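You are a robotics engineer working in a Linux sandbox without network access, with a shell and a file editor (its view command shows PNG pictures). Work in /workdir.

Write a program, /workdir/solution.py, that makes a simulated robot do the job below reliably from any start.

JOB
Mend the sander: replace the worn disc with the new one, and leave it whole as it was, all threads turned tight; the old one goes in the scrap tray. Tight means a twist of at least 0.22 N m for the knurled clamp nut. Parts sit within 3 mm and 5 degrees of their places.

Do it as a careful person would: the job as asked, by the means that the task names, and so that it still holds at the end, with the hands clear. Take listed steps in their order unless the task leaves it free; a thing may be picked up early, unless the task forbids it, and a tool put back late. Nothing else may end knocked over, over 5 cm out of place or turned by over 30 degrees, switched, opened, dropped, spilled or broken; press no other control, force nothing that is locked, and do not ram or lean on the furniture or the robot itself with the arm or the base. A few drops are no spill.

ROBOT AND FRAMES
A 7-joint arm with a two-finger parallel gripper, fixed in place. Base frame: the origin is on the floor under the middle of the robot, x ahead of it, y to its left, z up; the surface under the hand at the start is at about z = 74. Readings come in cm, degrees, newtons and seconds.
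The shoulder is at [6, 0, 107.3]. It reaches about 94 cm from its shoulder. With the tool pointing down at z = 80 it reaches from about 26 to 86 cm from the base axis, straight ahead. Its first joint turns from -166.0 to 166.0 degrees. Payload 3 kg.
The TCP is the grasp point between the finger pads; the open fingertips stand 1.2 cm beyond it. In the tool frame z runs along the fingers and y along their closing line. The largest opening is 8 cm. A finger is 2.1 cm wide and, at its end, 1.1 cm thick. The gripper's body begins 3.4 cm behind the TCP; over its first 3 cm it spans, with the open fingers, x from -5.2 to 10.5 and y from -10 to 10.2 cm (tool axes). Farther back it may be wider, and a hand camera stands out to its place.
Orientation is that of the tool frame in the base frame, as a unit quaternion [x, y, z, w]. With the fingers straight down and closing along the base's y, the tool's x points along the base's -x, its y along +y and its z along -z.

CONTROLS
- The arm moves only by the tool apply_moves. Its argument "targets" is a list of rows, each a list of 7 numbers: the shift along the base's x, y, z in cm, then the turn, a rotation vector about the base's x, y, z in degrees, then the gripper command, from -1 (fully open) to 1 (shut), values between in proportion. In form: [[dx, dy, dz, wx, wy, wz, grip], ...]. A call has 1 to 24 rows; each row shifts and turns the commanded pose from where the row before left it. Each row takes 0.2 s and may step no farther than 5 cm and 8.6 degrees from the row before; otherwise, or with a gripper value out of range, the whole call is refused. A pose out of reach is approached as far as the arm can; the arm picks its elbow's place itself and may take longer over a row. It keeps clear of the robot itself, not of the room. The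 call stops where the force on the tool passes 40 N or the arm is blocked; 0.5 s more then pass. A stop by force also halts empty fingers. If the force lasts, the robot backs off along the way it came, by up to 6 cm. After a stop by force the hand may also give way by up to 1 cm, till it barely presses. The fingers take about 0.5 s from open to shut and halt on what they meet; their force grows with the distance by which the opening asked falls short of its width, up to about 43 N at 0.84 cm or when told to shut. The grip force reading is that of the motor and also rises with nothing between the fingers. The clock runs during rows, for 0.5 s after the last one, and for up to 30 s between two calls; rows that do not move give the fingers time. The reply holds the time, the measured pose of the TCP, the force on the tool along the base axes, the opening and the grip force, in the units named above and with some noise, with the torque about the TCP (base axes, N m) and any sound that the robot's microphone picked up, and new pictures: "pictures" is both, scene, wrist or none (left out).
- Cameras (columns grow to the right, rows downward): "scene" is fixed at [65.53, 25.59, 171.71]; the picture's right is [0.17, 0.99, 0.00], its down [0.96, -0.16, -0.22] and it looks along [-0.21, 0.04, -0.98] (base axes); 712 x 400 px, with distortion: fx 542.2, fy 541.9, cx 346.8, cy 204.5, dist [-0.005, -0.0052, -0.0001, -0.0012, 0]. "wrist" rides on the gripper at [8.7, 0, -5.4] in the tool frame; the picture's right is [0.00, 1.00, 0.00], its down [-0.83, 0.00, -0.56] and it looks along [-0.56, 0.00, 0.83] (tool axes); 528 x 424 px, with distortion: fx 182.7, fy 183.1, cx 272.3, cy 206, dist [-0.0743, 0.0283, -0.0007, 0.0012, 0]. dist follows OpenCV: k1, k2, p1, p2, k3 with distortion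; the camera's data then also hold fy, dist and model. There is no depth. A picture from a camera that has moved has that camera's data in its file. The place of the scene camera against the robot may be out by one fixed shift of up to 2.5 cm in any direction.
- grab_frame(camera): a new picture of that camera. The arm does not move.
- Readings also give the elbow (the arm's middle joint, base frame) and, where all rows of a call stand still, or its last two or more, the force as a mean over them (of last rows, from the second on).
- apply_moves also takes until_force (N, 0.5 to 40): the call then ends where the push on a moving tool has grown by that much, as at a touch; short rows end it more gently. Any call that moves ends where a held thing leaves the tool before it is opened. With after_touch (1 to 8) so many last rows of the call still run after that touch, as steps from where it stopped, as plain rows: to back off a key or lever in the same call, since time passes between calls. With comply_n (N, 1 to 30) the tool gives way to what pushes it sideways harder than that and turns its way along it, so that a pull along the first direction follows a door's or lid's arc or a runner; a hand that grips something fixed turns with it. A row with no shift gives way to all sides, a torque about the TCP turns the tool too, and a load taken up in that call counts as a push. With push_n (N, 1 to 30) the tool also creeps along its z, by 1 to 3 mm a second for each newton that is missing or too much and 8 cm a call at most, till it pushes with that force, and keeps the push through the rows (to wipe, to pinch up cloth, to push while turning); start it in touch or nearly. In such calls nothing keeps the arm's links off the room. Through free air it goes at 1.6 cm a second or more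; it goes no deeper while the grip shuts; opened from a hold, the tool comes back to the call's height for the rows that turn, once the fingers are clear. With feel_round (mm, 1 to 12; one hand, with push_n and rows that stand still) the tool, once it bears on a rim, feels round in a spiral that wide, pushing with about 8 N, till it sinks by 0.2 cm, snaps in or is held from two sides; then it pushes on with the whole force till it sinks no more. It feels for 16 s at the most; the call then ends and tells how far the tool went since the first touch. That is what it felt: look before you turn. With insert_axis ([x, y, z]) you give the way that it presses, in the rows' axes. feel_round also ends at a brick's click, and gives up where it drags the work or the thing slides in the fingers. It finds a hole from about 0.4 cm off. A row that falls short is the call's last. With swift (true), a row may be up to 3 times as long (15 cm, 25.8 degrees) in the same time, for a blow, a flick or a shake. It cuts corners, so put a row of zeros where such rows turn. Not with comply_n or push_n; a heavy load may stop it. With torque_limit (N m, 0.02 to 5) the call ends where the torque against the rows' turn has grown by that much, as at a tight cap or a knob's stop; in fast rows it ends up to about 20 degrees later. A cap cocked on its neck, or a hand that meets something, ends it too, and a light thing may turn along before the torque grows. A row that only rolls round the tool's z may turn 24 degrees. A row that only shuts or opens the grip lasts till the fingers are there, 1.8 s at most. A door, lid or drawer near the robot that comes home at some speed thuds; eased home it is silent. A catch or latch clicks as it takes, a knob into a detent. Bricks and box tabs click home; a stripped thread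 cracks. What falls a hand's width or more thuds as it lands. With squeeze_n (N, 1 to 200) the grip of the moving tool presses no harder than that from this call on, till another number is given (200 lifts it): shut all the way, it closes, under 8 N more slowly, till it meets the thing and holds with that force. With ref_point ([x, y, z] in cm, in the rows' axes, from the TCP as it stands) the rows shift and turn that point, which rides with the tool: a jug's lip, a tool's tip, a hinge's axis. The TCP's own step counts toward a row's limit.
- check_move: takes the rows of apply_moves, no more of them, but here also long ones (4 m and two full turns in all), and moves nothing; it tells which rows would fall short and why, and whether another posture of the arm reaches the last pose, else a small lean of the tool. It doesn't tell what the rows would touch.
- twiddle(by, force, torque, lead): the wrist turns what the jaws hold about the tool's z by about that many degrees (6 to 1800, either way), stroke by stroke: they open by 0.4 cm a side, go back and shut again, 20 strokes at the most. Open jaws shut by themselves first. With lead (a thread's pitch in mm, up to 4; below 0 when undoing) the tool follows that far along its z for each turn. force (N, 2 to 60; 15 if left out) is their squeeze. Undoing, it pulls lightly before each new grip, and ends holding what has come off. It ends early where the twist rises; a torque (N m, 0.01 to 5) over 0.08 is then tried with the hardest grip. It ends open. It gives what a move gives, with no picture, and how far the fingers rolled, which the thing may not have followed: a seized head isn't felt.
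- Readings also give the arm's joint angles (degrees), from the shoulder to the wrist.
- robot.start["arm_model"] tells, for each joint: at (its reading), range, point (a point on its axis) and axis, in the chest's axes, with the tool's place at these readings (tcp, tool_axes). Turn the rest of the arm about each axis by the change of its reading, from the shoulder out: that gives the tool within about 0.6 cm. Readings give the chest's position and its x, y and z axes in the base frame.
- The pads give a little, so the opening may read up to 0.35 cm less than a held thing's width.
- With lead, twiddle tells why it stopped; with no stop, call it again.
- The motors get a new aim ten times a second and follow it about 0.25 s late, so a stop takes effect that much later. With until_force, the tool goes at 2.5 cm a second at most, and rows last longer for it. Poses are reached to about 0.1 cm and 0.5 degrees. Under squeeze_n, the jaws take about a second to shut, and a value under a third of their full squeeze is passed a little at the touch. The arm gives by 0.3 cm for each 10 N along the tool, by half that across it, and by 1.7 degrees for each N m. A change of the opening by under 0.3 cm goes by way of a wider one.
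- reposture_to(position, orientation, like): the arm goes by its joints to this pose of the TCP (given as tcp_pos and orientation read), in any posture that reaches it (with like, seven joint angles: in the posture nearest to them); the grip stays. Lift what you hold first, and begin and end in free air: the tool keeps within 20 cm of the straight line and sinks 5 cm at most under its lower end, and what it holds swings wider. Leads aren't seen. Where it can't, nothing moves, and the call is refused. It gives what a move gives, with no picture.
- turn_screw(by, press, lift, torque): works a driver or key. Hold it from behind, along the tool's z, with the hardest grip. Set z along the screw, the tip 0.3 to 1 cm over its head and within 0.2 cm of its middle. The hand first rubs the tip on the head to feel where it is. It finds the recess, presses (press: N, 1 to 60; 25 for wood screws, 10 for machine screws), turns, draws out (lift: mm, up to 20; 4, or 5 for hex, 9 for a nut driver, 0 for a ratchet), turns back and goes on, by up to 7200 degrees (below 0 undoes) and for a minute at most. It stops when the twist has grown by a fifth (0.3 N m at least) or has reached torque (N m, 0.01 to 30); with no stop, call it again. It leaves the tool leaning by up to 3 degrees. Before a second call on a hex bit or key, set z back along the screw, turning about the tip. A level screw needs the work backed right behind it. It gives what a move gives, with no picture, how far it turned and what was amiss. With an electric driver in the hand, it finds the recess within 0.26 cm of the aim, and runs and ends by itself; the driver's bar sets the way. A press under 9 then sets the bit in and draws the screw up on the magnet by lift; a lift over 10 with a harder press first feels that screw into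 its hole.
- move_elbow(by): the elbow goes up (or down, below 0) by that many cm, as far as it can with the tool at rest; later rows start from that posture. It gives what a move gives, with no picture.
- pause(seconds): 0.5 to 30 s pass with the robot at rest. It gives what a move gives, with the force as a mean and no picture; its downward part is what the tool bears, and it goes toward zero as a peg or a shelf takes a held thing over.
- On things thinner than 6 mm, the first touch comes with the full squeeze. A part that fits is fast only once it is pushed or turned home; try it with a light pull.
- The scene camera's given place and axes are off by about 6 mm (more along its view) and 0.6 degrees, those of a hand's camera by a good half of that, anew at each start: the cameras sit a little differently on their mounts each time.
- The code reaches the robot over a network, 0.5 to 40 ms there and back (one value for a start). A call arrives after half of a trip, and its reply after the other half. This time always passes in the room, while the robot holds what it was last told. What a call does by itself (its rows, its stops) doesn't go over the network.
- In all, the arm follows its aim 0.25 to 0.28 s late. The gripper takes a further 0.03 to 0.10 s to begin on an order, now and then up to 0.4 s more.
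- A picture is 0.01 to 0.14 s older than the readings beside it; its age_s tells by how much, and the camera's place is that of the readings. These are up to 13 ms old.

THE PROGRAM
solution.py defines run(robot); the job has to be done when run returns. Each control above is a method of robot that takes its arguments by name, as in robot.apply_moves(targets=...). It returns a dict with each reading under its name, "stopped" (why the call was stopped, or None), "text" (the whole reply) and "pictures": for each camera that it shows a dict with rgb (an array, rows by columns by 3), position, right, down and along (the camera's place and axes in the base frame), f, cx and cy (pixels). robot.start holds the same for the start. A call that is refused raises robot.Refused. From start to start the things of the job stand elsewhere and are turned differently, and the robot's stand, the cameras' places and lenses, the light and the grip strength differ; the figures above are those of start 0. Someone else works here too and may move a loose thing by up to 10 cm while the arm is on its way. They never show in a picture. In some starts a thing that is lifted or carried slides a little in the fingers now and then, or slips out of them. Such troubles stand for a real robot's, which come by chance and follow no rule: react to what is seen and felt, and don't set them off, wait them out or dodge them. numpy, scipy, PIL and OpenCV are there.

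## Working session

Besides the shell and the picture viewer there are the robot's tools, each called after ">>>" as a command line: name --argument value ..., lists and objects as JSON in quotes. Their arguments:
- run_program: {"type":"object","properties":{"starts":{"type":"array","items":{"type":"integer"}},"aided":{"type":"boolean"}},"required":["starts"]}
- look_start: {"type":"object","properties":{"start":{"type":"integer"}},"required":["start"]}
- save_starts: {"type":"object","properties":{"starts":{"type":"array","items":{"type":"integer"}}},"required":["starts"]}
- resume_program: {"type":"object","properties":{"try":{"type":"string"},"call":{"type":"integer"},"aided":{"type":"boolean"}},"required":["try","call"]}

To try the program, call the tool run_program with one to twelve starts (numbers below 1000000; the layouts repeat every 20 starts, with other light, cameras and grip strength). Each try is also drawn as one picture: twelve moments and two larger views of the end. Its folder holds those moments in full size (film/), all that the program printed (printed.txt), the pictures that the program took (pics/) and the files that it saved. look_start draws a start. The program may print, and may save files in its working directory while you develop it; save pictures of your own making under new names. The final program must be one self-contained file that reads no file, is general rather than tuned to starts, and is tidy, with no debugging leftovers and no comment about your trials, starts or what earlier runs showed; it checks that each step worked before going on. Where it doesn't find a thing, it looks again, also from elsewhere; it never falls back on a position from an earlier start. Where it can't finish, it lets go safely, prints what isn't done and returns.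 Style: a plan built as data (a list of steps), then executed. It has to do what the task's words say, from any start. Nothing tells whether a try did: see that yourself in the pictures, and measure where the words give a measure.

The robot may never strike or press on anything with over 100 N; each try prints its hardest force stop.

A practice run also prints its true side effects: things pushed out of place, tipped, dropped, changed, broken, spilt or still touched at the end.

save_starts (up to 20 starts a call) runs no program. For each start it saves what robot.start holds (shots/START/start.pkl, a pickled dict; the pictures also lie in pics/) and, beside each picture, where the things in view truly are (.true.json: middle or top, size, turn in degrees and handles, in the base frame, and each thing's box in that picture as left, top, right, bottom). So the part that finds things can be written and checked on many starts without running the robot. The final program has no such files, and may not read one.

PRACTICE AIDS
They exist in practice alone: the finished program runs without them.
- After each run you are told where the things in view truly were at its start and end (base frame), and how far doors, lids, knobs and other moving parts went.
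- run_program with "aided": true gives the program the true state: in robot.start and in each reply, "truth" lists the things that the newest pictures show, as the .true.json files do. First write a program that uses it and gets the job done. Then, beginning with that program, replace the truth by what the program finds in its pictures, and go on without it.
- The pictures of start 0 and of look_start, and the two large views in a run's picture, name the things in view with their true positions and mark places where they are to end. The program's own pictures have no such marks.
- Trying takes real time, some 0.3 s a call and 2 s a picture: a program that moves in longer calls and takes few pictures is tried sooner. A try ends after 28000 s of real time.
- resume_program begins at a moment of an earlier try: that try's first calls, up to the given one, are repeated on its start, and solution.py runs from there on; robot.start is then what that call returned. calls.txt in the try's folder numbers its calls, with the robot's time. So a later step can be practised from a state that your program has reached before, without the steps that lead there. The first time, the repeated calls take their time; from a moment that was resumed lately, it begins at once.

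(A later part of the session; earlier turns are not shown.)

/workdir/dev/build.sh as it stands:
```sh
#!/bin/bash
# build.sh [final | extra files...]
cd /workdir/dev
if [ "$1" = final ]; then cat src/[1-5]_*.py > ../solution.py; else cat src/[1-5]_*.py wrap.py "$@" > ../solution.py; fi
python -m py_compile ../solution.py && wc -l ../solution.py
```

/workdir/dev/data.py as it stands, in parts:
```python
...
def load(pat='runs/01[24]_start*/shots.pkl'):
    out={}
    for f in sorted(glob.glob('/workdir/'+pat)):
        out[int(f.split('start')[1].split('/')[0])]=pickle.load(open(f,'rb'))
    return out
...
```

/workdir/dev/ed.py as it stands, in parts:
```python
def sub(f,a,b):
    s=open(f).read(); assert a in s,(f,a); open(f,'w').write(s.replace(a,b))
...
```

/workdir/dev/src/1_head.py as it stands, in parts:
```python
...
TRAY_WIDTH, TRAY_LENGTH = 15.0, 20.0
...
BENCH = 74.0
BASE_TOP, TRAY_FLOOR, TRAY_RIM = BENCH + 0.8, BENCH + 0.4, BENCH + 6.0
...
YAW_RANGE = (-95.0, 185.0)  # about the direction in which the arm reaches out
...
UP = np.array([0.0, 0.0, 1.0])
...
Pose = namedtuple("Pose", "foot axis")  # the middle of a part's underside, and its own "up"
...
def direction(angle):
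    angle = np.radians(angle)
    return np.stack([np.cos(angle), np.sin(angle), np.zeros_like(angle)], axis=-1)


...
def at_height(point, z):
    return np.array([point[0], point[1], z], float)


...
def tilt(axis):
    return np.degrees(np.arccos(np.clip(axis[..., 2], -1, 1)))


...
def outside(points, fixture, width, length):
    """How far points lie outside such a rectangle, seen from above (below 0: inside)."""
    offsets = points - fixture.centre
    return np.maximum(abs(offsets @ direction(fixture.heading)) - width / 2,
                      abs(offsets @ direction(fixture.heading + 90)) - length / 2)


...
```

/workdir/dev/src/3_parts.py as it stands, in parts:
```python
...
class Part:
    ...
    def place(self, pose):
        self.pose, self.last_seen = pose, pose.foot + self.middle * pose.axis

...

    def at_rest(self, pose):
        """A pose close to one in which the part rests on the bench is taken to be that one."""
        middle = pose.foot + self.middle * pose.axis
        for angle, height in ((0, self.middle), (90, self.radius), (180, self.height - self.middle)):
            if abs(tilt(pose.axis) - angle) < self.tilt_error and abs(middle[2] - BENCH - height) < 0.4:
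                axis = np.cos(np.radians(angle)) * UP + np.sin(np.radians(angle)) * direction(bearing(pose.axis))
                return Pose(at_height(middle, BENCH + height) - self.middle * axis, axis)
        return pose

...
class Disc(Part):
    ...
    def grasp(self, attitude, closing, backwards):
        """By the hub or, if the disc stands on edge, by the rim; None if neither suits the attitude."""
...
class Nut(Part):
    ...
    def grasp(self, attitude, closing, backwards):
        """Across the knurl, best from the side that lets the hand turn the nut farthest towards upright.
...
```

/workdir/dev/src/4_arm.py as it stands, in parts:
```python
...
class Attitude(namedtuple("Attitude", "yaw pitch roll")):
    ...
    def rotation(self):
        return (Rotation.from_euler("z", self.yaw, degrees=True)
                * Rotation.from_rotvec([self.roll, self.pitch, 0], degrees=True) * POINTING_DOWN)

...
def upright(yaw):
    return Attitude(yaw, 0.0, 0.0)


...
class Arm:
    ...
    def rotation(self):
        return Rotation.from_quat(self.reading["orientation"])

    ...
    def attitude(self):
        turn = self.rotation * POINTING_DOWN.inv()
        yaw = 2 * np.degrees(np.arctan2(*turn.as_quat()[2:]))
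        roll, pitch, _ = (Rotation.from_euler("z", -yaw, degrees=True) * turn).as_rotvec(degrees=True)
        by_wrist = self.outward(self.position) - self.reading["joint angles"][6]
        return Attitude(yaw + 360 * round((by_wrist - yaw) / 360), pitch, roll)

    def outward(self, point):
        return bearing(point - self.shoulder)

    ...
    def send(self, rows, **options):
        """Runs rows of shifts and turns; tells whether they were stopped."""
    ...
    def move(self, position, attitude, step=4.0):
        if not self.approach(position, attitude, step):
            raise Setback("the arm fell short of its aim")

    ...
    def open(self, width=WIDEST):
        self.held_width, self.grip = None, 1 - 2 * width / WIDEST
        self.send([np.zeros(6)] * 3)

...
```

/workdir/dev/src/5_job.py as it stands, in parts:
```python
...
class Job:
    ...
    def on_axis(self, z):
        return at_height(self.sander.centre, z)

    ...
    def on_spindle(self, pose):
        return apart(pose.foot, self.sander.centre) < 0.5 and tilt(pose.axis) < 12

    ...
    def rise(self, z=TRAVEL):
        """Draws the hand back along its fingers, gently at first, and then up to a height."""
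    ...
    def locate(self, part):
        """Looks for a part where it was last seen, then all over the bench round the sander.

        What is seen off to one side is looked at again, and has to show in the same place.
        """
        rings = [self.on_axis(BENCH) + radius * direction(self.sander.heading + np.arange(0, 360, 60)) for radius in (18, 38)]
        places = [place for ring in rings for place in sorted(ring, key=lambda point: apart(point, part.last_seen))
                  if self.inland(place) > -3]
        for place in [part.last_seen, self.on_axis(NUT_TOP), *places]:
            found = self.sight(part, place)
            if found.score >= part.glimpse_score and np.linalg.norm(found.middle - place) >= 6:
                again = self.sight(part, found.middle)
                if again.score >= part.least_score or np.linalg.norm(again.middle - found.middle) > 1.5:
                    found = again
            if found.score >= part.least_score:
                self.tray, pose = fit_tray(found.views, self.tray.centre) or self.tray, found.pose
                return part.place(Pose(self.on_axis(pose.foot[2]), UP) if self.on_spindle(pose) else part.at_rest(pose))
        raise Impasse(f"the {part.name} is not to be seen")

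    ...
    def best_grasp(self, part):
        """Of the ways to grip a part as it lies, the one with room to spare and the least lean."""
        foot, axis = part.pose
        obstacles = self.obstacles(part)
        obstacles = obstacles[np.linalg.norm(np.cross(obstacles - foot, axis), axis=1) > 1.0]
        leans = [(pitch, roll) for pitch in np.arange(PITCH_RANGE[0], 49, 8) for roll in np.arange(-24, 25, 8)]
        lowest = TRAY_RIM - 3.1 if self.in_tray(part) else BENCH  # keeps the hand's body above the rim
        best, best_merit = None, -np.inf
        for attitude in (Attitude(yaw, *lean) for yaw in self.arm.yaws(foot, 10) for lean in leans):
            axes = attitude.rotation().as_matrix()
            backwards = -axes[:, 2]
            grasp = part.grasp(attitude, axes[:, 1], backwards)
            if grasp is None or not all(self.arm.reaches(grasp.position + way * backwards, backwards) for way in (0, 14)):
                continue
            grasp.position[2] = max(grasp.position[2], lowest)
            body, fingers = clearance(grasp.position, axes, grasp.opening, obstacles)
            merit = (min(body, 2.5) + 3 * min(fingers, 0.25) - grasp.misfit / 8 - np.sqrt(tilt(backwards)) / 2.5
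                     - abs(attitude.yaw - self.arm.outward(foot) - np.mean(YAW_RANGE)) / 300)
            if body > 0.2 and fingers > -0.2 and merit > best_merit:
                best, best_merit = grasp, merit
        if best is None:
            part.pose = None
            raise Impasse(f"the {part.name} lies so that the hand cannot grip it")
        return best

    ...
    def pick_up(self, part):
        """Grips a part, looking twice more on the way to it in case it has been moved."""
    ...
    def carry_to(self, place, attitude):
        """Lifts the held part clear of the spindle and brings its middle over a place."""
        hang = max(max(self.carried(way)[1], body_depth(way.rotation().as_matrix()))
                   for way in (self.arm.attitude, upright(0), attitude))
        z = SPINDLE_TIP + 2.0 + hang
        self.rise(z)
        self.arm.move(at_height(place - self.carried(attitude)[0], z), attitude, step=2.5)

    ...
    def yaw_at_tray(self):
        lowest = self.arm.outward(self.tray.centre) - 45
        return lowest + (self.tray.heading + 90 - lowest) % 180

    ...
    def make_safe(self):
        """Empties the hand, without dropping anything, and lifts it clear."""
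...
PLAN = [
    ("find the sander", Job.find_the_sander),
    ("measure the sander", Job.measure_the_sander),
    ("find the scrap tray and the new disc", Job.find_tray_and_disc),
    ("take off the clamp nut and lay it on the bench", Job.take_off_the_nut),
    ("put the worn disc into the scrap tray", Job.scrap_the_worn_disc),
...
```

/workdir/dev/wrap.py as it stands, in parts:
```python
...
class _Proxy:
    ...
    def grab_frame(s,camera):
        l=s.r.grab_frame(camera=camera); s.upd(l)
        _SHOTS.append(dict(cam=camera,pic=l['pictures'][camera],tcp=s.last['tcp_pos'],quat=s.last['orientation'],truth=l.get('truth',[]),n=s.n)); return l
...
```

```bash
cd /workdir/dev; cat ed.py; echo ------; cat x16.py; echo ------; cat x10.py; echo ------; cat wrap.py; echo -----; cat lg.sh
```

```text
def sub(f,a,b):
    s=open(f).read(); assert a in s,(f,a); open(f,'w').write(s.replace(a,b))
def between(f,a,b,new):
    s=open(f).read(); i=s.index(a); j=s.index(b,i) if b else len(s); open(f,'w').write(s[:i]+new+s[j:])
------

def _see(tag,k='new '):
    a=_S['job'].arm; _S['px'].grab_frame('wrist'); t=_T[k]
    print(tag,a.position,'w',a.reading['grip_width'],'f',a.reading['grasp_force'],'F',a.reading['force'],'disc',t['centre'],t['tilt']); return np.array(t['centre'],float),t['tilt']
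def _run(robot):
    job=Job(robot); _S['job']=job; arm=job.arm
    job.overview(np.array([48.,38,74])); tt={t['name'][:4]:t for t in _SHOTS[-1]['truth'] if 'centre' in t}
    job.sander=Fixture(at_height(tt['knur']['centre'],0),314.); job.tray=Fixture(at_height(tt['scra']['centre'],74),135.)
    job.map_bare_bench(job.look_round(job.on_axis(NUT_TOP),STANDPOINTS[::2]))
    job.nut.place(Pose(job.on_axis(NUT_SEAT),UP)); job.worn.place(Pose(job.on_axis(SEAT),UP))
    job.new.last_seen=np.array(tt['new ']['centre'],float)
    for k in range(8):
        try:
            job.pick_up(job.new)
            spot=job.tray.centre+_random.uniform(3.5,5.5)*direction(135.)
            job.carry_to(spot,upright(job.yaw_at_tray())); arm.open(); job.load=None; arm.send([np.zeros(6)]*5); job.new.last_seen=job.tray.centre+2*UP
            c,t=_see('dropped')
            if t>170: break
        except Setback as e:
            print(k,e); job.make_safe()
    else: return
    for off,z in((4.3,77.0),(4.15,77.0),(4.3,76.9),(4.5,77.0)):
        job.new.place(Pose(c+1.4*UP,-UP)); obs=job.obstacles(job.new)
        best=max(arm.yaws(c,10),key=lambda y: min(clearance(at_height(c,z)+off*direction(y),upright(y).rotation().as_matrix(),8,obs)[1],1.0)-abs(y-arm.attitude.yaw)/1000)
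        goal=at_height(c,z)+off*direction(best); att=upright(best)
        print('yaw',best,'room',clearance(goal,att.rotation().as_matrix(),8,obs))
        try:
            arm.grip=-1.; job.rise(); arm.move(at_height(goal,TRAVEL),att); arm.move(goal+4*UP,att); arm.settle(goal+4*UP,att)
            print('touched',arm.feel(-4*UP,force=4,step=.3)); _see('down')
            arm.grip=1.; arm.send([np.zeros(6)]*4); _see('shut')
            arm.send([[0,0,1,0,0,0]]*8+[np.zeros(6)]*2); _see('lifted')
            arm.send([[0,0,0,0,0,6]]*5+[[0,0,0,0,0,-6]]*5+[np.zeros(6)]*10); _see('waved')
            arm.feel(-9*UP,force=3,step=.3); _see('lowered'); arm.open(); job.rise(); c,t=_see('left')
            if t<170: break
        except Setback as e:
            print(e); job.make_safe(); c,t=_see('left')
------
_left={'worn disc':1}
def HOOK(job,place,att):
    n=job.load.part.name; c=job.tray.centre
    if _left.get(n) and apart(place,c)<1:
        _S['px'].drop=lambda q: apart(q,c)<0.6 and q[2]<_random.uniform(84,93); _left[n]-=1
_tw=Arm.twist
def _twist(s):
    r=_tw(s); _S['px'].grab_frame('wrist'); _log('angle hand %.1f nut %s twist %.2f'%(s.attitude.yaw,_T['knur']['yaw'],r)); return r
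Arm.twist=_twist
def _undo(job):
    arm=job.arm; job.touch_nut(); job.grip_on_spindle(NUT_TOP,0); _log('UNDO')
    for i in range(25):
        arm.screw(1.0,1.0); arm.twist()
    arm.open(5.6); job.rise()
PLAN.append(('undo',_undo))
------


# ======== dev wrapper ========
import pickle,sys,traceback,time,os,random as _random
np.set_printoptions(precision=2,suppress=True,linewidth=200)
_LOG=[];_SHOTS=[];_T={};_S={'depth':0,'job':None,'searches':[]}
def _log(*a): _LOG.append('  '*_S['depth']+' '.join(str(x) for x in a))
class _Proxy:
    def __init__(s,r): s.r=r; s.start=r.start; s.Refused=r.Refused; s.last=r.start; s.drop=None; s.n=0
    def upd(s,l):
        s.n+=1
        if 'joint angles' in l: _S['j']=np.maximum(_S.get('j',0),np.abs(l['joint angles']))
        for t in l.get('truth',[]): _T[t['name'][:4]]=t
    def apply_moves(s,targets,**k):
        if s.drop is not None and targets[0][6]==1 and 'until_force' not in k and 'torque_limit' not in k:
            p=np.array(s.last['tcp_pos']); rows=np.array(targets); q=p+np.cumsum(rows[:,:3],axis=0)
            hit=[i for i in range(len(q)) if s.drop(q[i])]
            if hit:
                i=hit[0]; s.drop=None; rows[i:,6]=-.35; rows=rows[:i+2].tolist()+[[0,0,1.5,0,0,0,-.35]]*3+[[0]*6+[1]]*3
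                s.r.apply_moves(targets=rows[:24]); l=s.r.apply_moves(targets=[[0]*6+[1]]*3); _log('DROP at',q[i],l['tcp_pos']); s.last=l; s.upd(l); return l
        l=s.r.apply_moves(targets=targets,**k); s.last=l; s.upd(l)
        if l['stopped'] or 'heard' in l['text']: _log('#%d'%s.n,'t',l['clock'],l['tcp_pos'],'w',l['grip_width'],'F',l['force'],'T',l['ft_torque'][2],(l['stopped'] or '')[:50],[x for x in l['text'].split('\n') if 'heard' in x])
        return l
    def grab_frame(s,camera):
        l=s.r.grab_frame(camera=camera); s.upd(l)
        _SHOTS.append(dict(cam=camera,pic=l['pictures'][camera],tcp=s.last['tcp_pos'],quat=s.last['orientation'],truth=l.get('truth',[]),n=s.n)); return l
    def reposture_to(s,**k):
        a=s.last['joint angles']; l=s.r.reposture_to(**k); s.last=l; s.upd(l); _log('REPOSTURE',a,'->',l['joint angles'],l['stopped'],'t',l['clock']); return l
    def __getattr__(s,k): return getattr(s.r,k)
def _fmt(x):
    if isinstance(x,Part): return x.name
    if isinstance(x,Pose): return 'Pose(%s tilt %.0f az %.0f)'%(x.foot,tilt(x.axis),bearing(x.axis))
    if isinstance(x,tuple): return '('+','.join(_fmt(y) for y in x)+')'
    if isinstance(x,(View,list)): return '.'
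    if isinstance(x,(float,np.floating)): return '%.2f'%x
    return str(x)
def _truth(name):
    t=_T.get({'clamp nut':'knur'}.get(name,name[:4])); return 'TRUE %s tilt %s'%(t['centre'],t['tilt']) if t and 'centre' in t else ''
def _wrap(cls,name):
    f=getattr(cls,name)
    def g(s,*a,**k):
        i=len(_LOG); _log(name,*map(_fmt,a),'#%d t %.0f'%(_S['px'].n,_S['px'].last['clock'])); _S['depth']+=1
        if name=='search':
            j=_S['job']; _S['searches'].append(dict(part=s.name,shots=list(range(len(_SHOTS)-len(a[0]),len(_SHOTS))),others=a[1],near=a[2],mount=j.arm.mount,datum=j.arm.datum,sander=tuple(j.sander),tray=tuple(j.tray),truth=dict(_T)))
        if name=='carry_to' and 'HOOK' in globals(): HOOK(s,*a)
        try:
            r=f(s,*a,**k)
            if r is not None: _LOG[i]+=' -> '+_fmt(r)
            if name in('search','confirm'):
                q=r[1] if name=='search' else r
                _LOG[i]+=' centre %s '%(q and q.foot+q.axis*s.height/2)+_truth(s.name)
            if name=='take_load': _LOG[i]+=' w %.2f f %.0f '%(s.arm.held_width,s.arm.reading['grasp_force'])+_truth(a[0].name)
            return r
        except Setback as e: _LOG[i]+=' !! %s'%e; raise
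        finally: _S['depth']-=1
    setattr(cls,name,g)
for _n in 'turn_over locate best_grasp pick_up take_load carry_to lay_down free_spot make_safe touch_nut unscrew start_thread'.split(): _wrap(Job,_n)
for _n in('search','confirm'): _wrap(Part,_n)
_wrap(Arm,'twist'); _wrap(Job,'turning_path')
_ft=fit_tray
def fit_tray(v,n):
    r=_ft(v,n); _log('fit_tray',len(v),n,'->',r and (r.centre,round(r.heading,1))); return r
_perform=perform
def perform(job,title,action):
    _S['job']=job; _log('==',title,'#%d'%_S['px'].n); r=_perform(job,title,action)
    _log('max joints',_S.pop('j',None))
    if 'tray and' in title: _log('sander',job.sander,'tray',job.tray,'mount',job.arm.mount,'datum',job.arm.datum,_truth('worn'))
    return r
_run=run
def run(robot):
    _S['px']=_Proxy(robot)
    try: _run(_S['px'])
    except Exception as e: _log(traceback.format_exc()); print('CRASH',repr(e))
    finally:
        open('log.txt','w').write('\n'.join(_LOG)+'\n')
        pickle.dump(dict(shots=_SHOTS,searches=_S['searches']),open('rec.pkl','wb'))
-----
#!/bin/bash
# short log view
for d in "$@"; do echo "=== $d"; grep -E 'DROP|REPOST|search|best_grasp|!!|take_load|turn_over|^sander|Trace|Error' runs/$d/log.txt | sed -E 's/^ +//; s/ \. \. / /; s/clamp nut/nut/; s/ t [0-9]+//; s/Pose\(\[[^]]*\] /(/' | cut -c1-150; done
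```

```bash
cd /workdir/dev; cp -r src src_bak_054; cd src; cat > /tmp/e.py <<'EOF'
exec(open('../ed.py').read())
sub('3_parts.py','''    def at_rest(self, pose):
        """A pose close to one in which the part rests on the bench is taken to be that one."""''','''    def at_rest(self, pose, floor):
        """A pose close to one in which the part rests on a floor at that height is taken to be that one."""''')
sub('3_parts.py','abs(middle[2] - BENCH - height) < 0.4','abs(middle[2] - floor - height) < 0.4')
sub('3_parts.py','at_height(middle, BENCH + height)','at_height(middle, floor + height)')
sub('5_job.py','''                return part.place(Pose(self.on_axis(pose.foot[2]), UP) if self.on_spindle(pose) else part.at_rest(pose))''',
'''                floor = TRAY_FLOOR if outside(found.middle, self.tray, TRAY_WIDTH, TRAY_LENGTH) < 0 else BENCH
                return part.place(Pose(self.on_axis(pose.foot[2]), UP) if self.on_spindle(pose) else part.at_rest(pose, floor))''')
sub('5_job.py','''            merit = (min(body, 2.5) + 3 * min(fingers, 0.25) - grasp.misfit / 8 - np.sqrt(tilt(backwards)) / 2.5
                     - abs(attitude.yaw - self.arm.outward(foot) - np.mean(YAW_RANGE)) / 300)''',
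'''            room = min(body, 2.5) + 2 * min(fingers, 0.25) + min(fingers, 1.5)
            merit = (room - grasp.misfit / 8 - np.sqrt(tilt(backwards)) / 2.5
                     - abs(attitude.yaw - self.arm.outward(foot) - np.mean(YAW_RANGE)) / 300)''')
EOF
python /tmp/e.py; cd ..; grep -n "at_rest" src/*.py t*.py x*.py | head
cat > x17.py <<'EOF'

def _see(tag,k='worn'):
    a=_S['job'].arm; _S['px'].grab_frame('wrist'); t=_T[k]
    print(tag,'disc',t['centre'],t['tilt'],'tray',_T['scra']['centre']); return np.array(t['centre'],float),t['tilt']
def _trial(job):
    arm=job.arm
    for k in range(4):
        try:
            job.pick_up(job.worn)
            h=job.tray.heading
            spot=job.tray.centre+_random.choice([-1,1])*_random.uniform(1.2,2.0)*direction(h)+_random.choice([-1,1])*_random.uniform(0,4.4)*direction(h+90)
            att=upright(job.yaw_at_tray()); job.carry_to(spot,att)
            if job.load.square or tilt(arm.rotation.apply(job.load.pose.axis))<15:
                arm.move(at_height(spot,80.5),att,step=2.5)
            arm.open(6); job.load=None; arm.send([np.zeros(6)]*5); job.worn.last_seen=arm.position; job.rise()
            c,t=_see('dropped')
            print('   gap to wall',-outside(c,job.tray,TRAY_WIDTH,TRAY_LENGTH)-5)
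            if t>140: return
        except Setback as e:
            print(k,'SETBACK',e); job.make_safe(); _see('after')
    job.worn.fallen=True
PLAN[4:]=[('trial',_trial),PLAN[4]]
EOF
./build.sh x17.py
```

```text
src/3_parts.py:68:    def at_rest(self, pose, floor):
src/5_job.py:110:                return part.place(Pose(self.on_axis(pose.foot[2]), UP) if self.on_spindle(pose) else part.at_rest(pose, floor))
1402 ../solution.py
```

>>> run_program --starts '[84,85,86,87]' --aided true

```text
start 84: the program ran to its end; ended at 453 s after 264 calls; force stops 0; side effects: none; picture: runs/055_start84/film.png
truly, at the start (base frame, cm): new disc middle [18.9, 46.7, 75.4], turned -130.0 degrees; knurled clamp nut middle [38.2, 39.6, 87.1], turned -45.0 degrees; worn disc middle [38.2, 39.6, 84.8], turned -45.0 degrees; scrap tray top [51.6, 24.8, 74.4], turned -45.0 degrees
truly, at the end (base frame, cm): new disc middle [18.9, 46.7, 75.4], turned -130.0 degrees; knurled clamp nut middle [38.3, 59.8, 74.9], turned -38.0 degrees; worn disc middle [51.9, 24.4, 75.8], turned 94.0 degrees; scrap tray top [51.5, 24.8, 74.4], turned -45.0 degrees; scrap tray middle [51.5, 24.8, 77.0], turned -45.0 degrees; yellow plug middle [78.8, -0.3, 74.7], turned 44.0 degrees; red plug middle [76.0, -7.4, 74.7], turned 44.0 degrees; blue plug middle [69.6, -10.9, 74.7], turned 44.0 degrees
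dropped disc [53.9, 24.8, 75.8] 0 tray [51.6, 24.8, 77.0]
   gap to wall 1.14404153133946
dropped disc [49.9, 21.4, 75.8] 0 tray [51.6, 24.8, 77.0]
   gap to wall 1.0477141104136667
dropped disc [49.9, 25.4, 75.8] 0 tray [51.6, 24.8, 77.0]
   gap to wall 1.097533543371311
3 SETBACK it slipped out of the fingers
after disc [50.0, 25.4, 75.8] 0 tray [51.6, 24.8, 77.0]
Done: the new disc is on, the nut is tight and the worn disc is in the scrap tray.

start 85: the program ran to its end; ended at 460 s after 271 calls; force stops 0; side effects: none; picture: runs/055_start85/film.png
truly, at the start (base frame, cm): new disc middle [41.2, 59.4, 75.4], turned -133.0 degrees; knurled clamp nut middle [52.3, 39.6, 87.1], turned -45.0 degrees; worn disc middle [52.3, 39.6, 84.8], turned -45.0 degrees; scrap tray top [65.8, 24.8, 74.4], turned -45.0 degrees
truly, at the end (base frame, cm): new disc middle [41.2, 59.4, 75.4], turned -133.0 degrees; knurled clamp nut middle [52.3, 55.7, 74.9], turned 12.0 degrees; worn disc middle [66.3, 24.0, 75.8], turned 57.0 degrees; scrap tray top [66.2, 24.5, 74.4], turned -46.0 degrees; scrap tray middle [66.2, 24.5, 77.0], turned -46.0 degrees; yellow plug middle [92.9, -0.3, 74.7], turned 44.0 degrees; red plug middle [90.1, -7.4, 74.7], turned 44.0 degrees; blue plug middle [83.8, -10.9, 74.7], turned 44.0 degrees
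dropped disc [68.6, 24.2, 75.8] 0 tray [66.1, 24.5, 77.0]
   gap to wall 0.5017176190525605
dropped disc [63.8, 20.9, 75.8] 0 tray [66.2, 24.5, 77.0]
   gap to wall 0.8451823273503409
dropped disc [66.4, 27.2, 75.8] 0 tray [66.2, 24.5, 77.0]
   gap to wall 0.7503548907714732
dropped disc [67.5, 28.0, 75.8] 0 tray [66.2, 24.5, 77.0]
   gap to wall 0.5377132909874911
Done: the new disc is on, the nut is tight and the worn disc is in the scrap tray.

start 86: the program ran to its end; ended at 445 s after 262 calls; force stops 0; side effects: none; picture: runs/055_start86/film.png
truly, at the start (base frame, cm): new disc middle [47.7, 48.0, 75.4], turned -28.0 degrees; knurled clamp nut middle [55.9, 36.1, 87.1], turned -45.0 degrees; worn disc middle [55.9, 36.1, 84.8], turned -45.0 degrees; scrap tray top [69.3, 21.2, 74.4], turned -45.0 degrees
truly, at the end (base frame, cm): new disc middle [47.7, 48.0, 75.4], turned -28.0 degrees; knurled clamp nut middle [59.8, 54.2, 74.9], turned -46.0 degrees; worn disc middle [69.2, 21.1, 75.8], turned 117.0 degrees; scrap tray top [69.3, 21.3, 74.4], turned -45.0 degrees; scrap tray middle [69.3, 21.3, 77.0], turned -45.0 degrees; blue plug middle [87.3, -14.4, 74.7], turned 44.0 degrees
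dropped disc [70.0, 19.7, 75.8] 0 tray [69.3, 21.2, 77.0]
   gap to wall 1.2705685278564385
1 SETBACK the worn disc is not where it was
after disc [69.5, 22.7, 75.8] 0 tray [69.3, 21.2, 77.0]
dropped disc [68.5, 22.6, 75.8] 0 tray [69.3, 21.3, 77.0]
   gap to wall 1.1404558824299968
dropped disc [69.5, 23.9, 75.8] 0 tray [69.3, 21.3, 77.0]
   gap to wall 0.7067117050183036
Done: the new disc is on, the nut is tight and the worn disc is in the scrap tray.

start 87: the program ran to its end; ended at 456 s after 269 calls; force stops 0; side effects: none; picture: runs/055_start87/film.png
truly, at the start (base frame, cm): new disc middle [41.6, 59.5, 75.4], turned -2.0 degrees; knurled clamp nut middle [48.8, 43.1, 87.1], turned -45.0 degrees; worn disc middle [48.8, 43.1, 84.8], turned -45.0 degrees; scrap tray top [62.2, 28.3, 74.4], turned -45.0 degrees; scrap tray middle [62.2, 28.3, 77.0], turned -45.0 degrees
truly, at the end (base frame, cm): new disc middle [41.6, 59.5, 75.4], turned -2.0 degrees; knurled clamp nut middle [50.8, 57.3, 74.9], turned 13.0 degrees; worn disc middle [62.1, 28.4, 75.8], turned 138.0 degrees; scrap tray top [62.2, 28.2, 74.4], turned -45.0 degrees; scrap tray middle [62.2, 28.2, 77.0], turned -45.0 degrees; yellow plug middle [89.4, 3.2, 74.7], turned 44.0 degrees; red plug middle [86.6, -3.8, 74.7], turned 44.0 degrees; blue plug middle [80.2, -7.4, 74.7], turned 44.0 degrees
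dropped disc [63.4, 27.3, 75.8] 0 tray [62.2, 28.3, 77.0]
   gap to wall 1.2188839707646997
dropped disc [65.3, 30.1, 75.8] 0 tray [62.2, 28.3, 77.0]
   gap to wall 1.4916113614921613
dropped disc [59.6, 23.5, 78.4] 37 tray [62.2, 28.2, 77.0]
   gap to wall -0.0594943755128865
3 SETBACK the fingers did not close on it squarely
after disc [60.2, 24.0, 75.8] 0 tray [62.2, 28.2, 77.0]
Done: the new disc is on, the nut is tight and the worn disc is in the scrap tray.
```

```bash
cd /workdir; dev/lg.sh 055_start85 055_start86 055_start87 | cut -c1-170; grep -h "met something" runs/055_*/log.txt | head
```

```text
=== 055_start85
sander Fixture(centre=array([52.32, 39.58,  0.  ]), heading=np.float64(314.0)) tray Fixture(centre=array([66.3 , 24.74, 74.  ]), heading=np.float64(13
take_load nut (tilt 0 az 0) #96 w 3.24 f 37 TRUE [52.4, 39.6, 88.6] tilt 0
best_grasp worn disc #105 -> ([52.32 39.58 86.15],(85.50,0.00,0),7.00,4.40,0.00)
take_load worn disc (tilt 0 az 0) #117 w 4.22 f 38 TRUE [52.4, 39.6, 84.8] tilt 0
search [68.59 24.29 80.43] 18 #140 -> (0.74,(tilt 6 az 32)) centre [68.84 24.31 75.8 ] TRUE [68.6, 24.2, 75.8] tilt 0
best_grasp worn disc #140 -> ([68.95 24.38 77.15],(106.12,0.00,0),7.00,4.40,8.09)
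take_load worn disc (tilt 6 az 32) #149 w 4.18 f 37 TRUE [69.0, 24.4, 75.8] tilt 0
search [63.87 20.8  80.5 ] 18 #172 -> (0.77,(tilt 6 az 99)) centre [63.73 21.06 75.75] TRUE [63.8, 20.9, 75.8] tilt 0
best_grasp worn disc #172 -> ([63.71 21.2  77.09],(74.90,0.00,0),7.00,4.40,5.46)
take_load worn disc (tilt 6 az 99) #184 w 4.18 f 37 TRUE [63.8, 20.9, 75.8] tilt 0
search [66.8  27.63 80.4 ] 18 #207 -> (0.76,(tilt 4 az 75)) centre [66.42 27.46 75.65] TRUE [66.4, 27.2, 75.8] tilt 0
best_grasp worn disc #207 -> ([66.41 27.41 77.15],(109.39,0.00,0),7.00,4.40,0.00)
take_load worn disc (tilt 0 az 0) #215 w 4.27 f 37 TRUE [66.4, 27.3, 75.8] tilt 0
search [67.9  28.18 80.5 ] 18 #238 -> (0.76,(tilt 3 az 21)) centre [67.62 28.1  75.66] TRUE [67.5, 28.0, 75.8] tilt 0
best_grasp worn disc #238 -> ([67.59 28.08 77.15],(99.50,0.00,0),7.00,4.40,0.00)
take_load worn disc (tilt 0 az 0) #246 w 4.17 f 37 TRUE [67.5, 28.0, 75.8] tilt 0
search [66.28 24.   74.98] 18 #271 -> (0.74,(tilt 5 az 108)) centre [66.22 24.22 75.62] TRUE [66.3, 24.0, 75.8] tilt 0
=== 055_start86
sander Fixture(centre=array([55.86, 36.08,  0.  ]), heading=np.float64(314.0)) tray Fixture(centre=array([69.63, 21.06, 74.  ]), heading=np.float64(13
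take_load nut (tilt 0 az 0) #97 w 3.28 f 38 TRUE [55.8, 36.1, 88.6] tilt 0
best_grasp worn disc #105 -> ([55.86 36.08 86.15],(80.90,0.00,0),7.00,4.40,0.00)
take_load worn disc (tilt 0 az 0) #117 w 4.27 f 38 TRUE [55.9, 36.1, 84.8] tilt 0
pick_up worn disc #126 !! the worn disc is not where it was
search [69.93 19.6  80.58] 18 #140 -> (0.73,(tilt 5 az 53)) centre [70.18 19.88 75.67] TRUE [70.0, 19.7, 75.8] tilt 0
best_grasp worn disc #140 -> ([70.26 19.98 77.01],(102.15,0.00,0),7.00,4.40,6.79)
search [70.04 19.87 74.85] 18 #162 -> (0.63,(tilt 5 az 81)) centre [69.52 22.94 75.61] TRUE [69.5, 22.7, 75.8] tilt 0
best_grasp worn disc #162 -> ([69.51 22.88 77.15],(84.82,0.00,0),7.00,4.40,0.00)
take_load worn disc (tilt 0 az 0) #170 w 4.19 f 38 TRUE [69.6, 22.7, 75.8] tilt 0
search [68.54 22.63 80.55] 18 #193 -> (0.75,(tilt 4 az 109)) centre [68.35 22.84 75.53] TRUE [68.5, 22.6, 75.8] tilt 0
best_grasp worn disc #193 -> ([68.36 22.79 77.15],(105.08,0.00,0),7.00,4.40,0.00)
take_load worn disc (tilt 0 az 0) #205 w 4.23 f 38 TRUE [68.5, 22.6, 75.8] tilt 0
search [69.62 24.01 80.5 ] 18 #228 -> (0.75,(tilt 4 az 98)) centre [69.49 24.26 75.52] TRUE [69.5, 23.9, 75.8] tilt 0
best_grasp worn disc #228 -> ([69.5  24.21 77.15],(105.87,0.00,0),7.00,4.40,0.00)
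take_load worn disc (tilt 0 az 0) #237 w 4.22 f 38 TRUE [69.5, 23.9, 75.8] tilt 0
search [69.35 21.18 74.98] 18 #262 -> (0.69,(tilt 4 az 75)) centre [69.33 21.38 75.54] TRUE [69.2, 21.1, 75.8] tilt 0
=== 055_start87
sander Fixture(centre=array([48.79, 43.14,  0.  ]), heading=np.float64(316.0)) tray Fixture(centre=array([62.55, 28.26, 74.  ]), heading=np.float64(13
take_load nut (tilt 0 az 0) #93 w 3.26 f 39 TRUE [48.8, 43.1, 88.7] tilt 0
best_grasp worn disc #101 -> ([48.79 43.14 86.15],(90.25,0.00,0),7.00,4.40,0.00)
take_load worn disc (tilt 0 az 0) #112 w 4.20 f 40 TRUE [48.8, 43.1, 84.8] tilt 0
search [63.44 27.3  80.5 ] 18 #135 -> (0.74,(tilt 5 az 132)) centre [63.36 27.5  75.59] TRUE [63.4, 27.3, 75.8] tilt 0
best_grasp worn disc #135 -> ([63.4  27.45 77.15],(100.57,0.00,0),7.00,4.40,0.00)
take_load worn disc (tilt 0 az 0) #145 w 4.18 f 40 TRUE [63.4, 27.3, 75.8] tilt 0
search [65.73 29.91 80.5 ] 18 #168 -> (0.77,(tilt 5 az 120)) centre [65.24 30.41 75.66] TRUE [65.3, 30.1, 75.8] tilt 0
best_grasp worn disc #168 -> ([65.17 30.52 77.  ],(82.08,0.00,0),7.00,4.40,5.85)
take_load worn disc (tilt 5 az 120) #179 w 4.25 f 39 TRUE [65.1, 30.1, 75.8] tilt 0
pick_up worn disc #188 !! the fingers did not close on it squarely
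search [60.29 24.02 80.73] 18 #202 -> (0.81,(tilt 40 az 46)) centre [59.71 23.53 78.29] TRUE [59.6, 23.5, 78.4] tilt 37
best_grasp worn disc #202 -> ([60.31 24.14 79.33],(8.34,24.00,-16),7.00,4.40,13.22)
search [59.32 23.11 77.65] 18 #234 -> (0.66,(tilt 7 az 85)) centre [60.11 24.3  75.79] TRUE [60.2, 24.0, 75.8] tilt 0
best_grasp worn disc #234 -> ([60.13 24.46 77.13],(79.06,0.00,0),7.00,4.40,4.11)
take_load worn disc (tilt 7 az 85) #243 w 4.29 f 40 TRUE [60.2, 24.0, 75.8] tilt 0
search [62.37 28.6  74.98] 18 #269 -> (0.72,(tilt 4 az 76)) centre [62.17 28.75 75.57] TRUE [62.1, 28.4, 75.8] tilt 0
```

```bash
cd /workdir; dev/build.sh final; rm -rf __pycache__; grep -n -i -E "truth|open\(|pickle|import |print\(" solution.py | grep -v "arm.open\|self.open\|def open"; python -m pyflakes solution.py 2>/dev/null; awk '{ if (length($0)>125) print FILENAME": "FNR": "length($0) }' solution.py; cp solution.py dev/final_056.py; md5sum solution.py
```

```text
1304 ../solution.py
7:from collections import namedtuple
9:import cv2
10:import numpy as np
11:from scipy.ndimage import gaussian_filter1d
12:from scipy.optimize import least_squares, minimize
13:from scipy.spatial.transform import Rotation
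1289:            print(f"While trying to {title}: {setback}.")
1294:            print(f"While freeing the hand: {setback}.")
1302:            print("Not done: " + "; ".join(title for title, _ in PLAN[index:]) + ".")
1304:    print("Done: the new disc is on, the nut is tight and the worn disc is in the scrap tray.")
solution.py: 470: 129
solution.py: 513: 127
solution.py: 516: 129
solution.py: 835: 126
solution.py: 847: 127
solution.py: 897: 126
78fa13afae46280e3bfa5a515d0a7f42  solution.py
```

>>> run_program --starts '[102,103,104,105,106,107,108,109,110,111,112,113]'

```text
start 102: the program ran to its end; ended at 626 s after 366 calls; force stops 0; side effects: none; picture: runs/056_start102/film.png
truly, at the start (base frame, cm): new disc middle [34.0, 50.3, 75.4], turned -169.0 degrees; knurled clamp nut middle [48.8, 43.1, 87.1], turned -45.0 degrees; worn disc middle [48.8, 43.1, 84.8], turned -45.0 degrees; scrap tray top [62.2, 28.3, 74.4], turned -45.0 degrees
truly, at the end (base frame, cm): new disc middle [48.7, 43.1, 84.8], turned -169.0 degrees; knurled clamp nut middle [48.8, 43.1, 87.1], turned 155.0 degrees; worn disc middle [62.4, 28.0, 75.8], turned -91.0 degrees; scrap tray top [62.2, 28.3, 74.4], turned -45.0 degrees; scrap tray middle [62.2, 28.3, 77.0], turned -45.0 degrees
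Done: the new disc is on, the nut is tight and the worn disc is in the scrap tray.

start 103: the program ran to its end; ended at 687 s after 435 calls; force stops 0; side effects: none; picture: runs/056_start103/film.png
truly, at the start (base frame, cm): new disc middle [38.6, 40.3, 75.4], turned 37.0 degrees; knurled clamp nut middle [48.8, 29.0, 87.1], turned -45.0 degrees; worn disc middle [48.8, 29.0, 84.8], turned -45.0 degrees; scrap tray top [62.2, 14.1, 74.4], turned -45.0 degrees; scrap tray middle [62.2, 14.1, 77.0], turned -45.0 degrees
truly, at the end (base frame, cm): new disc middle [48.7, 29.0, 84.8], turned 37.0 degrees; knurled clamp nut middle [48.8, 29.0, 87.1], turned 150.0 degrees; worn disc middle [62.5, 14.0, 75.8], turned -79.0 degrees; scrap tray top [62.2, 14.1, 74.4], turned -45.0 degrees; scrap tray middle [62.2, 14.1, 77.0], turned -45.0 degrees
Done: the new disc is on, the nut is tight and the worn disc is in the scrap tray.

start 104: the program ran to its end; ended at 774 s after 541 calls; force stops 0; side effects: none; picture: runs/056_start104/film.png
truly, at the start (base frame, cm): new disc middle [19.0, 46.7, 75.4], turned -130.0 degrees; knurled clamp nut middle [38.2, 39.6, 87.1], turned -45.0 degrees; worn disc middle [38.2, 39.6, 84.8], turned -45.0 degrees; scrap tray top [51.6, 24.7, 74.4], turned -45.0 degrees
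truly, at the end (base frame, cm): new disc middle [38.2, 39.6, 84.8], turned -130.0 degrees; knurled clamp nut middle [38.2, 39.6, 87.1], turned 154.0 degrees; worn disc middle [51.7, 24.7, 75.8], turned -96.0 degrees; scrap tray top [51.6, 24.7, 74.4], turned -45.0 degrees; scrap tray middle [51.6, 24.7, 77.0], turned -45.0 degrees
Done: the new disc is on, the nut is tight and the worn disc is in the scrap tray.

start 105: the program ran to its end; ended at 633 s after 342 calls; force stops 0; side effects: none; picture: runs/056_start105/film.png
truly, at the start (base frame, cm): new disc middle [41.2, 59.4, 75.4], turned -133.0 degrees; knurled clamp nut middle [52.3, 39.6, 87.1], turned -45.0 degrees; worn disc middle [52.3, 39.6, 84.8], turned -45.0 degrees; scrap tray top [65.8, 24.8, 74.4], turned -45.0 degrees; scrap tray middle [65.8, 24.8, 77.0], turned -45.0 degrees
truly, at the end (base frame, cm): new disc middle [52.3, 39.6, 84.8], turned -125.0 degrees; knurled clamp nut middle [52.3, 39.6, 87.1], turned 160.0 degrees; worn disc middle [65.9, 24.8, 75.8], turned -86.0 degrees; scrap tray top [65.8, 24.8, 74.4], turned -45.0 degrees; scrap tray middle [65.8, 24.8, 77.0], turned -45.0 degrees
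While trying to fit the new disc: the fingers did not close on it squarely.
Done: the new disc is on, the nut is tight and the worn disc is in the scrap tray.

start 106: the program ran to its end; ended at 673 s after 362 calls; force stops 0; side effects: none; picture: runs/056_start106/film.png
truly, at the start (base frame, cm): new disc middle [47.7, 48.0, 75.4], turned -28.0 degrees; knurled clamp nut middle [55.9, 36.1, 87.1], turned -45.0 degrees; worn disc middle [55.9, 36.1, 84.8], turned -45.0 degrees; scrap tray top [69.3, 21.2, 74.4], turned -45.0 degrees; scrap tray middle [69.3, 21.2, 77.0], turned -45.0 degrees
truly, at the end (base frame, cm): new disc middle [55.9, 36.0, 84.8], turned -28.0 degrees; knurled clamp nut middle [55.9, 36.1, 87.1], turned -117.0 degrees; worn disc middle [69.7, 20.8, 75.8], turned -81.0 degrees; scrap tray top [69.3, 21.2, 74.4], turned -45.0 degrees; scrap tray middle [69.3, 21.2, 77.0], turned -45.0 degrees
While trying to take off the clamp nut and lay it on the bench: it slipped out of the fingers.
Done: the new disc is on, the nut is tight and the worn disc is in the scrap tray.

start 107: the program ran to its end; ended at 624 s after 354 calls; force stops 0; side effects: none; picture: runs/056_start107/film.png
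truly, at the start (base frame, cm): new disc middle [41.6, 59.4, 75.4], turned -2.0 degrees; knurled clamp nut middle [48.8, 43.1, 87.1], turned -45.0 degrees; worn disc middle [48.8, 43.1, 84.8], turned -45.0 degrees; scrap tray top [62.2, 28.3, 74.4], turned -45.0 degrees
truly, at the end (base frame, cm): new disc middle [48.8, 43.1, 84.8], turned -2.0 degrees; knurled clamp nut middle [48.8, 43.1, 87.1], turned 85.0 degrees; worn disc middle [62.6, 27.8, 75.8], turned -92.0 degrees; scrap tray top [62.2, 28.3, 74.4], turned -45.0 degrees; scrap tray middle [62.2, 28.3, 77.0], turned -45.0 degrees
Done: the new disc is on, the nut is tight and the worn disc is in the scrap tray.

start 108: the program ran to its end; ended at 639 s after 350 calls; force stops 0; side effects: none; picture: runs/056_start108/film.png
truly, at the start (base frame, cm): new disc middle [34.3, 37.5, 75.4], turned 35.0 degrees; knurled clamp nut middle [48.8, 29.0, 87.1], turned -45.0 degrees; worn disc middle [48.8, 29.0, 84.8], turned -45.0 degrees; scrap tray top [62.2, 14.1, 74.4], turned -45.0 degrees; scrap tray middle [62.2, 14.1, 77.0], turned -45.0 degrees
truly, at the end (base frame, cm): new disc middle [48.8, 29.0, 84.8], turned 28.0 degrees; knurled clamp nut middle [48.8, 29.0, 87.1], turned 150.0 degrees; worn disc middle [62.5, 14.0, 75.8], turned -172.0 degrees; scrap tray top [62.2, 14.2, 74.4], turned -45.0 degrees; scrap tray middle [62.2, 14.2, 77.0], turned -45.0 degrees
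While trying to put the worn disc into the scrap tray: it slipped out of the fingers.
Done: the new disc is on, the nut is tight and the worn disc is in the scrap tray.

start 109: the program ran to its end; ended at 744 s after 402 calls; force stops 0; side effects: none; picture: runs/056_start109/film.png
truly, at the start (base frame, cm): new disc middle [38.8, 53.9, 75.4], turned 169.0 degrees; knurled clamp nut middle [45.3, 39.6, 87.1], turned -45.0 degrees; worn disc middle [45.3, 39.6, 84.8], turned -45.0 degrees; scrap tray top [58.7, 24.7, 74.4], turned -45.0 degrees
truly, at the end (base frame, cm): new disc middle [45.2, 39.6, 84.8], turned 148.0 degrees; knurled clamp nut middle [45.3, 39.6, 87.1], turned 135.0 degrees; worn disc middle [59.1, 24.6, 75.8], turned -91.0 degrees; scrap tray top [58.7, 24.7, 74.4], turned -45.0 degrees; scrap tray middle [58.7, 24.7, 77.0], turned -45.0 degrees
While trying to fit the new disc: it slipped out of the fingers.
While trying to fit the new disc: it slipped out of the fingers.
Done: the new disc is on, the nut is tight and the worn disc is in the scrap tray.

start 110: the program ran to its end; ended at 672 s after 380 calls; force stops 1, the hardest at 40 N; side effects: none; picture: runs/056_start110/film.png
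truly, at the start (base frame, cm): new disc middle [35.7, 60.5, 75.4], turned 157.0 degrees; knurled clamp nut middle [45.3, 46.7, 87.1], turned -45.0 degrees; worn disc middle [45.3, 46.7, 84.8], turned -45.0 degrees; scrap tray top [58.7, 31.8, 74.4], turned -45.0 degrees
truly, at the end (base frame, cm): new disc middle [45.2, 46.7, 84.8], turned 157.0 degrees; knurled clamp nut middle [45.3, 46.7, 87.1], turned -63.0 degrees; worn disc middle [58.7, 31.7, 75.8], turned -95.0 degrees; scrap tray top [58.7, 31.8, 74.4], turned -45.0 degrees; scrap tray middle [58.7, 31.8, 77.0], turned -45.0 degrees
While trying to screw the clamp nut on: the clamp nut is not where it was.
Done: the new disc is on, the nut is tight and the worn disc is in the scrap tray.

start 111: the program ran to its end; ended at 588 s after 322 calls; force stops 0; side effects: none; picture: runs/056_start111/film.png
truly, at the start (base frame, cm): new disc middle [35.7, 51.8, 75.4], turned -40.0 degrees; knurled clamp nut middle [45.2, 32.5, 87.1], turned -45.0 degrees; worn disc middle [45.2, 32.5, 84.8], turned -45.0 degrees; scrap tray top [58.7, 17.7, 74.4], turned -45.0 degrees
truly, at the end (base frame, cm): new disc middle [45.3, 32.5, 84.8], turned -39.0 degrees; knurled clamp nut middle [45.2, 32.5, 87.1], turned 156.0 degrees; worn disc middle [59.2, 17.4, 75.8], turned -86.0 degrees; scrap tray top [58.7, 17.7, 74.4], turned -45.0 degrees; scrap tray middle [58.7, 17.7, 77.0], turned -45.0 degrees
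Done: the new disc is on, the nut is tight and the worn disc is in the scrap tray.

start 112: the program ran to its end; ended at 588 s after 312 calls; force stops 0; side effects: none; picture: runs/056_start112/film.png
truly, at the start (base frame, cm): new disc middle [22.7, 42.0, 75.4], turned -105.0 degrees; knurled clamp nut middle [45.2, 32.5, 87.1], turned -45.0 degrees; worn disc middle [45.2, 32.5, 84.8], turned -45.0 degrees; scrap tray top [58.7, 17.7, 74.4], turned -45.0 degrees; scrap tray middle [58.7, 17.7, 77.0], turned -45.0 degrees
truly, at the end (base frame, cm): new disc middle [45.3, 32.5, 84.8], turned -105.0 degrees; knurled clamp nut middle [45.2, 32.5, 87.1], turned -141.0 degrees; worn disc middle [58.8, 17.1, 75.8], turned -84.0 degrees; scrap tray top [58.7, 17.7, 74.4], turned -45.0 degrees; scrap tray middle [58.7, 17.7, 77.0], turned -45.0 degrees
Done: the new disc is on, the nut is tight and the worn disc is in the scrap tray.

start 113: the program ran to its end; ended at 721 s after 411 calls; force stops 0; side effects: none; picture: runs/056_start113/film.png
truly, at the start (base frame, cm): new disc middle [34.8, 51.1, 75.4], turned -89.0 degrees; knurled clamp nut middle [48.8, 43.1, 87.1], turned -45.0 degrees; worn disc middle [48.8, 43.1, 84.8], turned -45.0 degrees; scrap tray top [62.2, 28.3, 74.4], turned -45.0 degrees; scrap tray middle [62.2, 28.3, 77.0], turned -45.0 degrees
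truly, at the end (base frame, cm): new disc middle [48.7, 43.1, 84.8], turned -92.0 degrees; knurled clamp nut middle [48.8, 43.1, 87.1], turned 164.0 degrees; worn disc middle [62.5, 28.0, 75.8], turned -91.0 degrees; scrap tray top [62.2, 28.3, 74.4], turned -45.0 degrees; scrap tray middle [62.2, 28.3, 77.0], turned -45.0 degrees
While trying to screw the clamp nut on: the clamp nut is not where it was.
Done: the new disc is on, the nut is tight and the worn disc is in the scrap tray.
```

View /workdir/runs/056_start109/film.png

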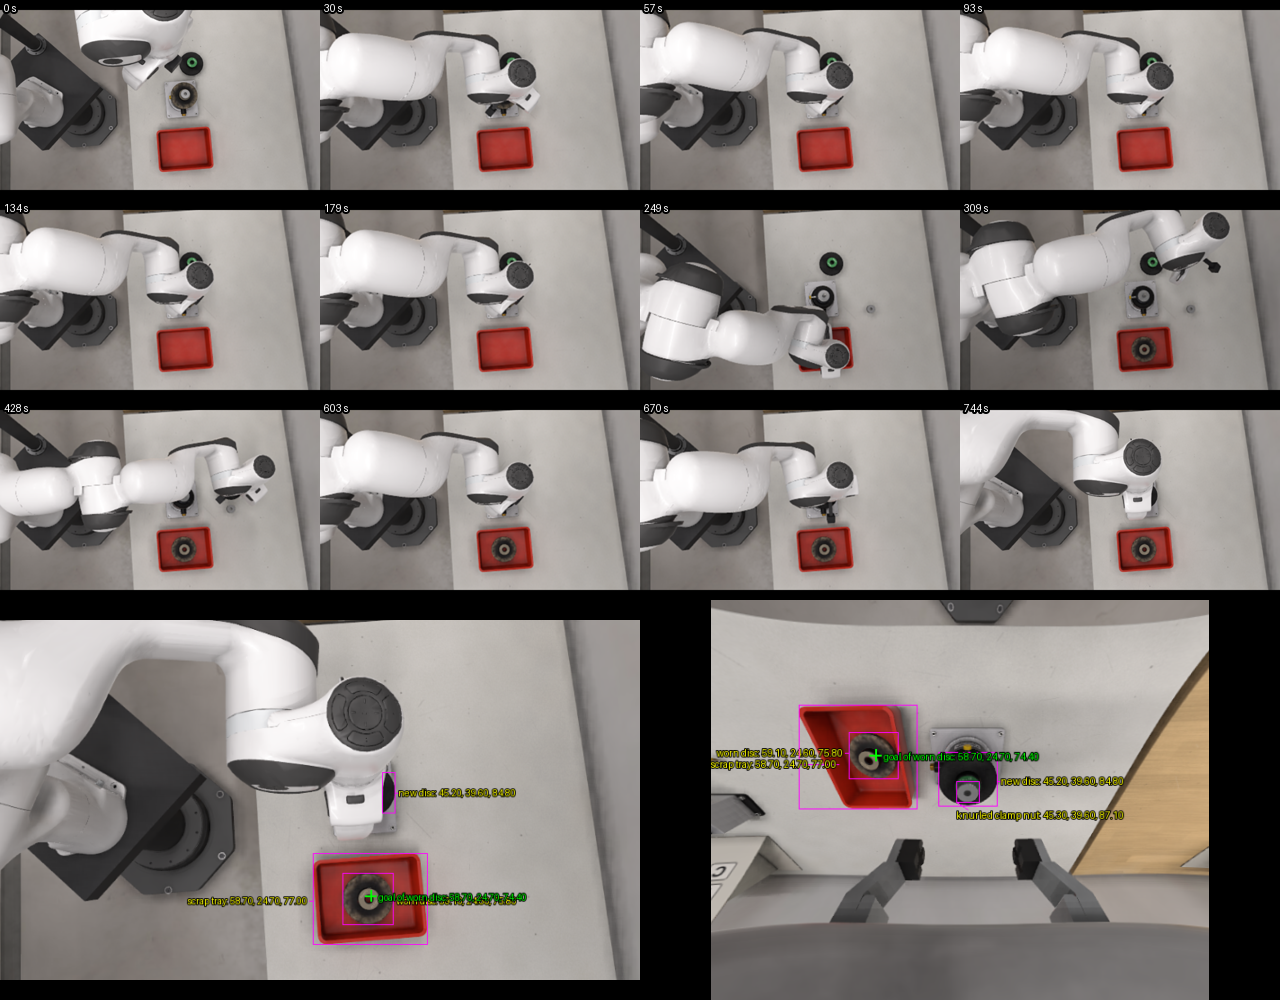

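```bash
cd /workdir; ls runs/056_start110 runs/056_start110/film; head -5 runs/056_start110/calls.txt; grep -n -i -E "stop|force" runs/056_start110/calls.txt | head -20
```

```text
runs/056_start110:
calls.txt
film
film.png
pics
printed.txt
solution.py

runs/056_start110/film:
00_0s.png
01_18s.png
02_57s.png
03_81s.png
04_118s.png
05_153s.png
06_226s.png
07_282s.png
08_393s.png
09_489s.png
10_637s.png
11_672s.png
1 0.0 s grab_frame
2 2.8 s apply_moves
3 2.9 s grab_frame
4 6.0 s apply_moves
5 6.1 s grab_frame
```

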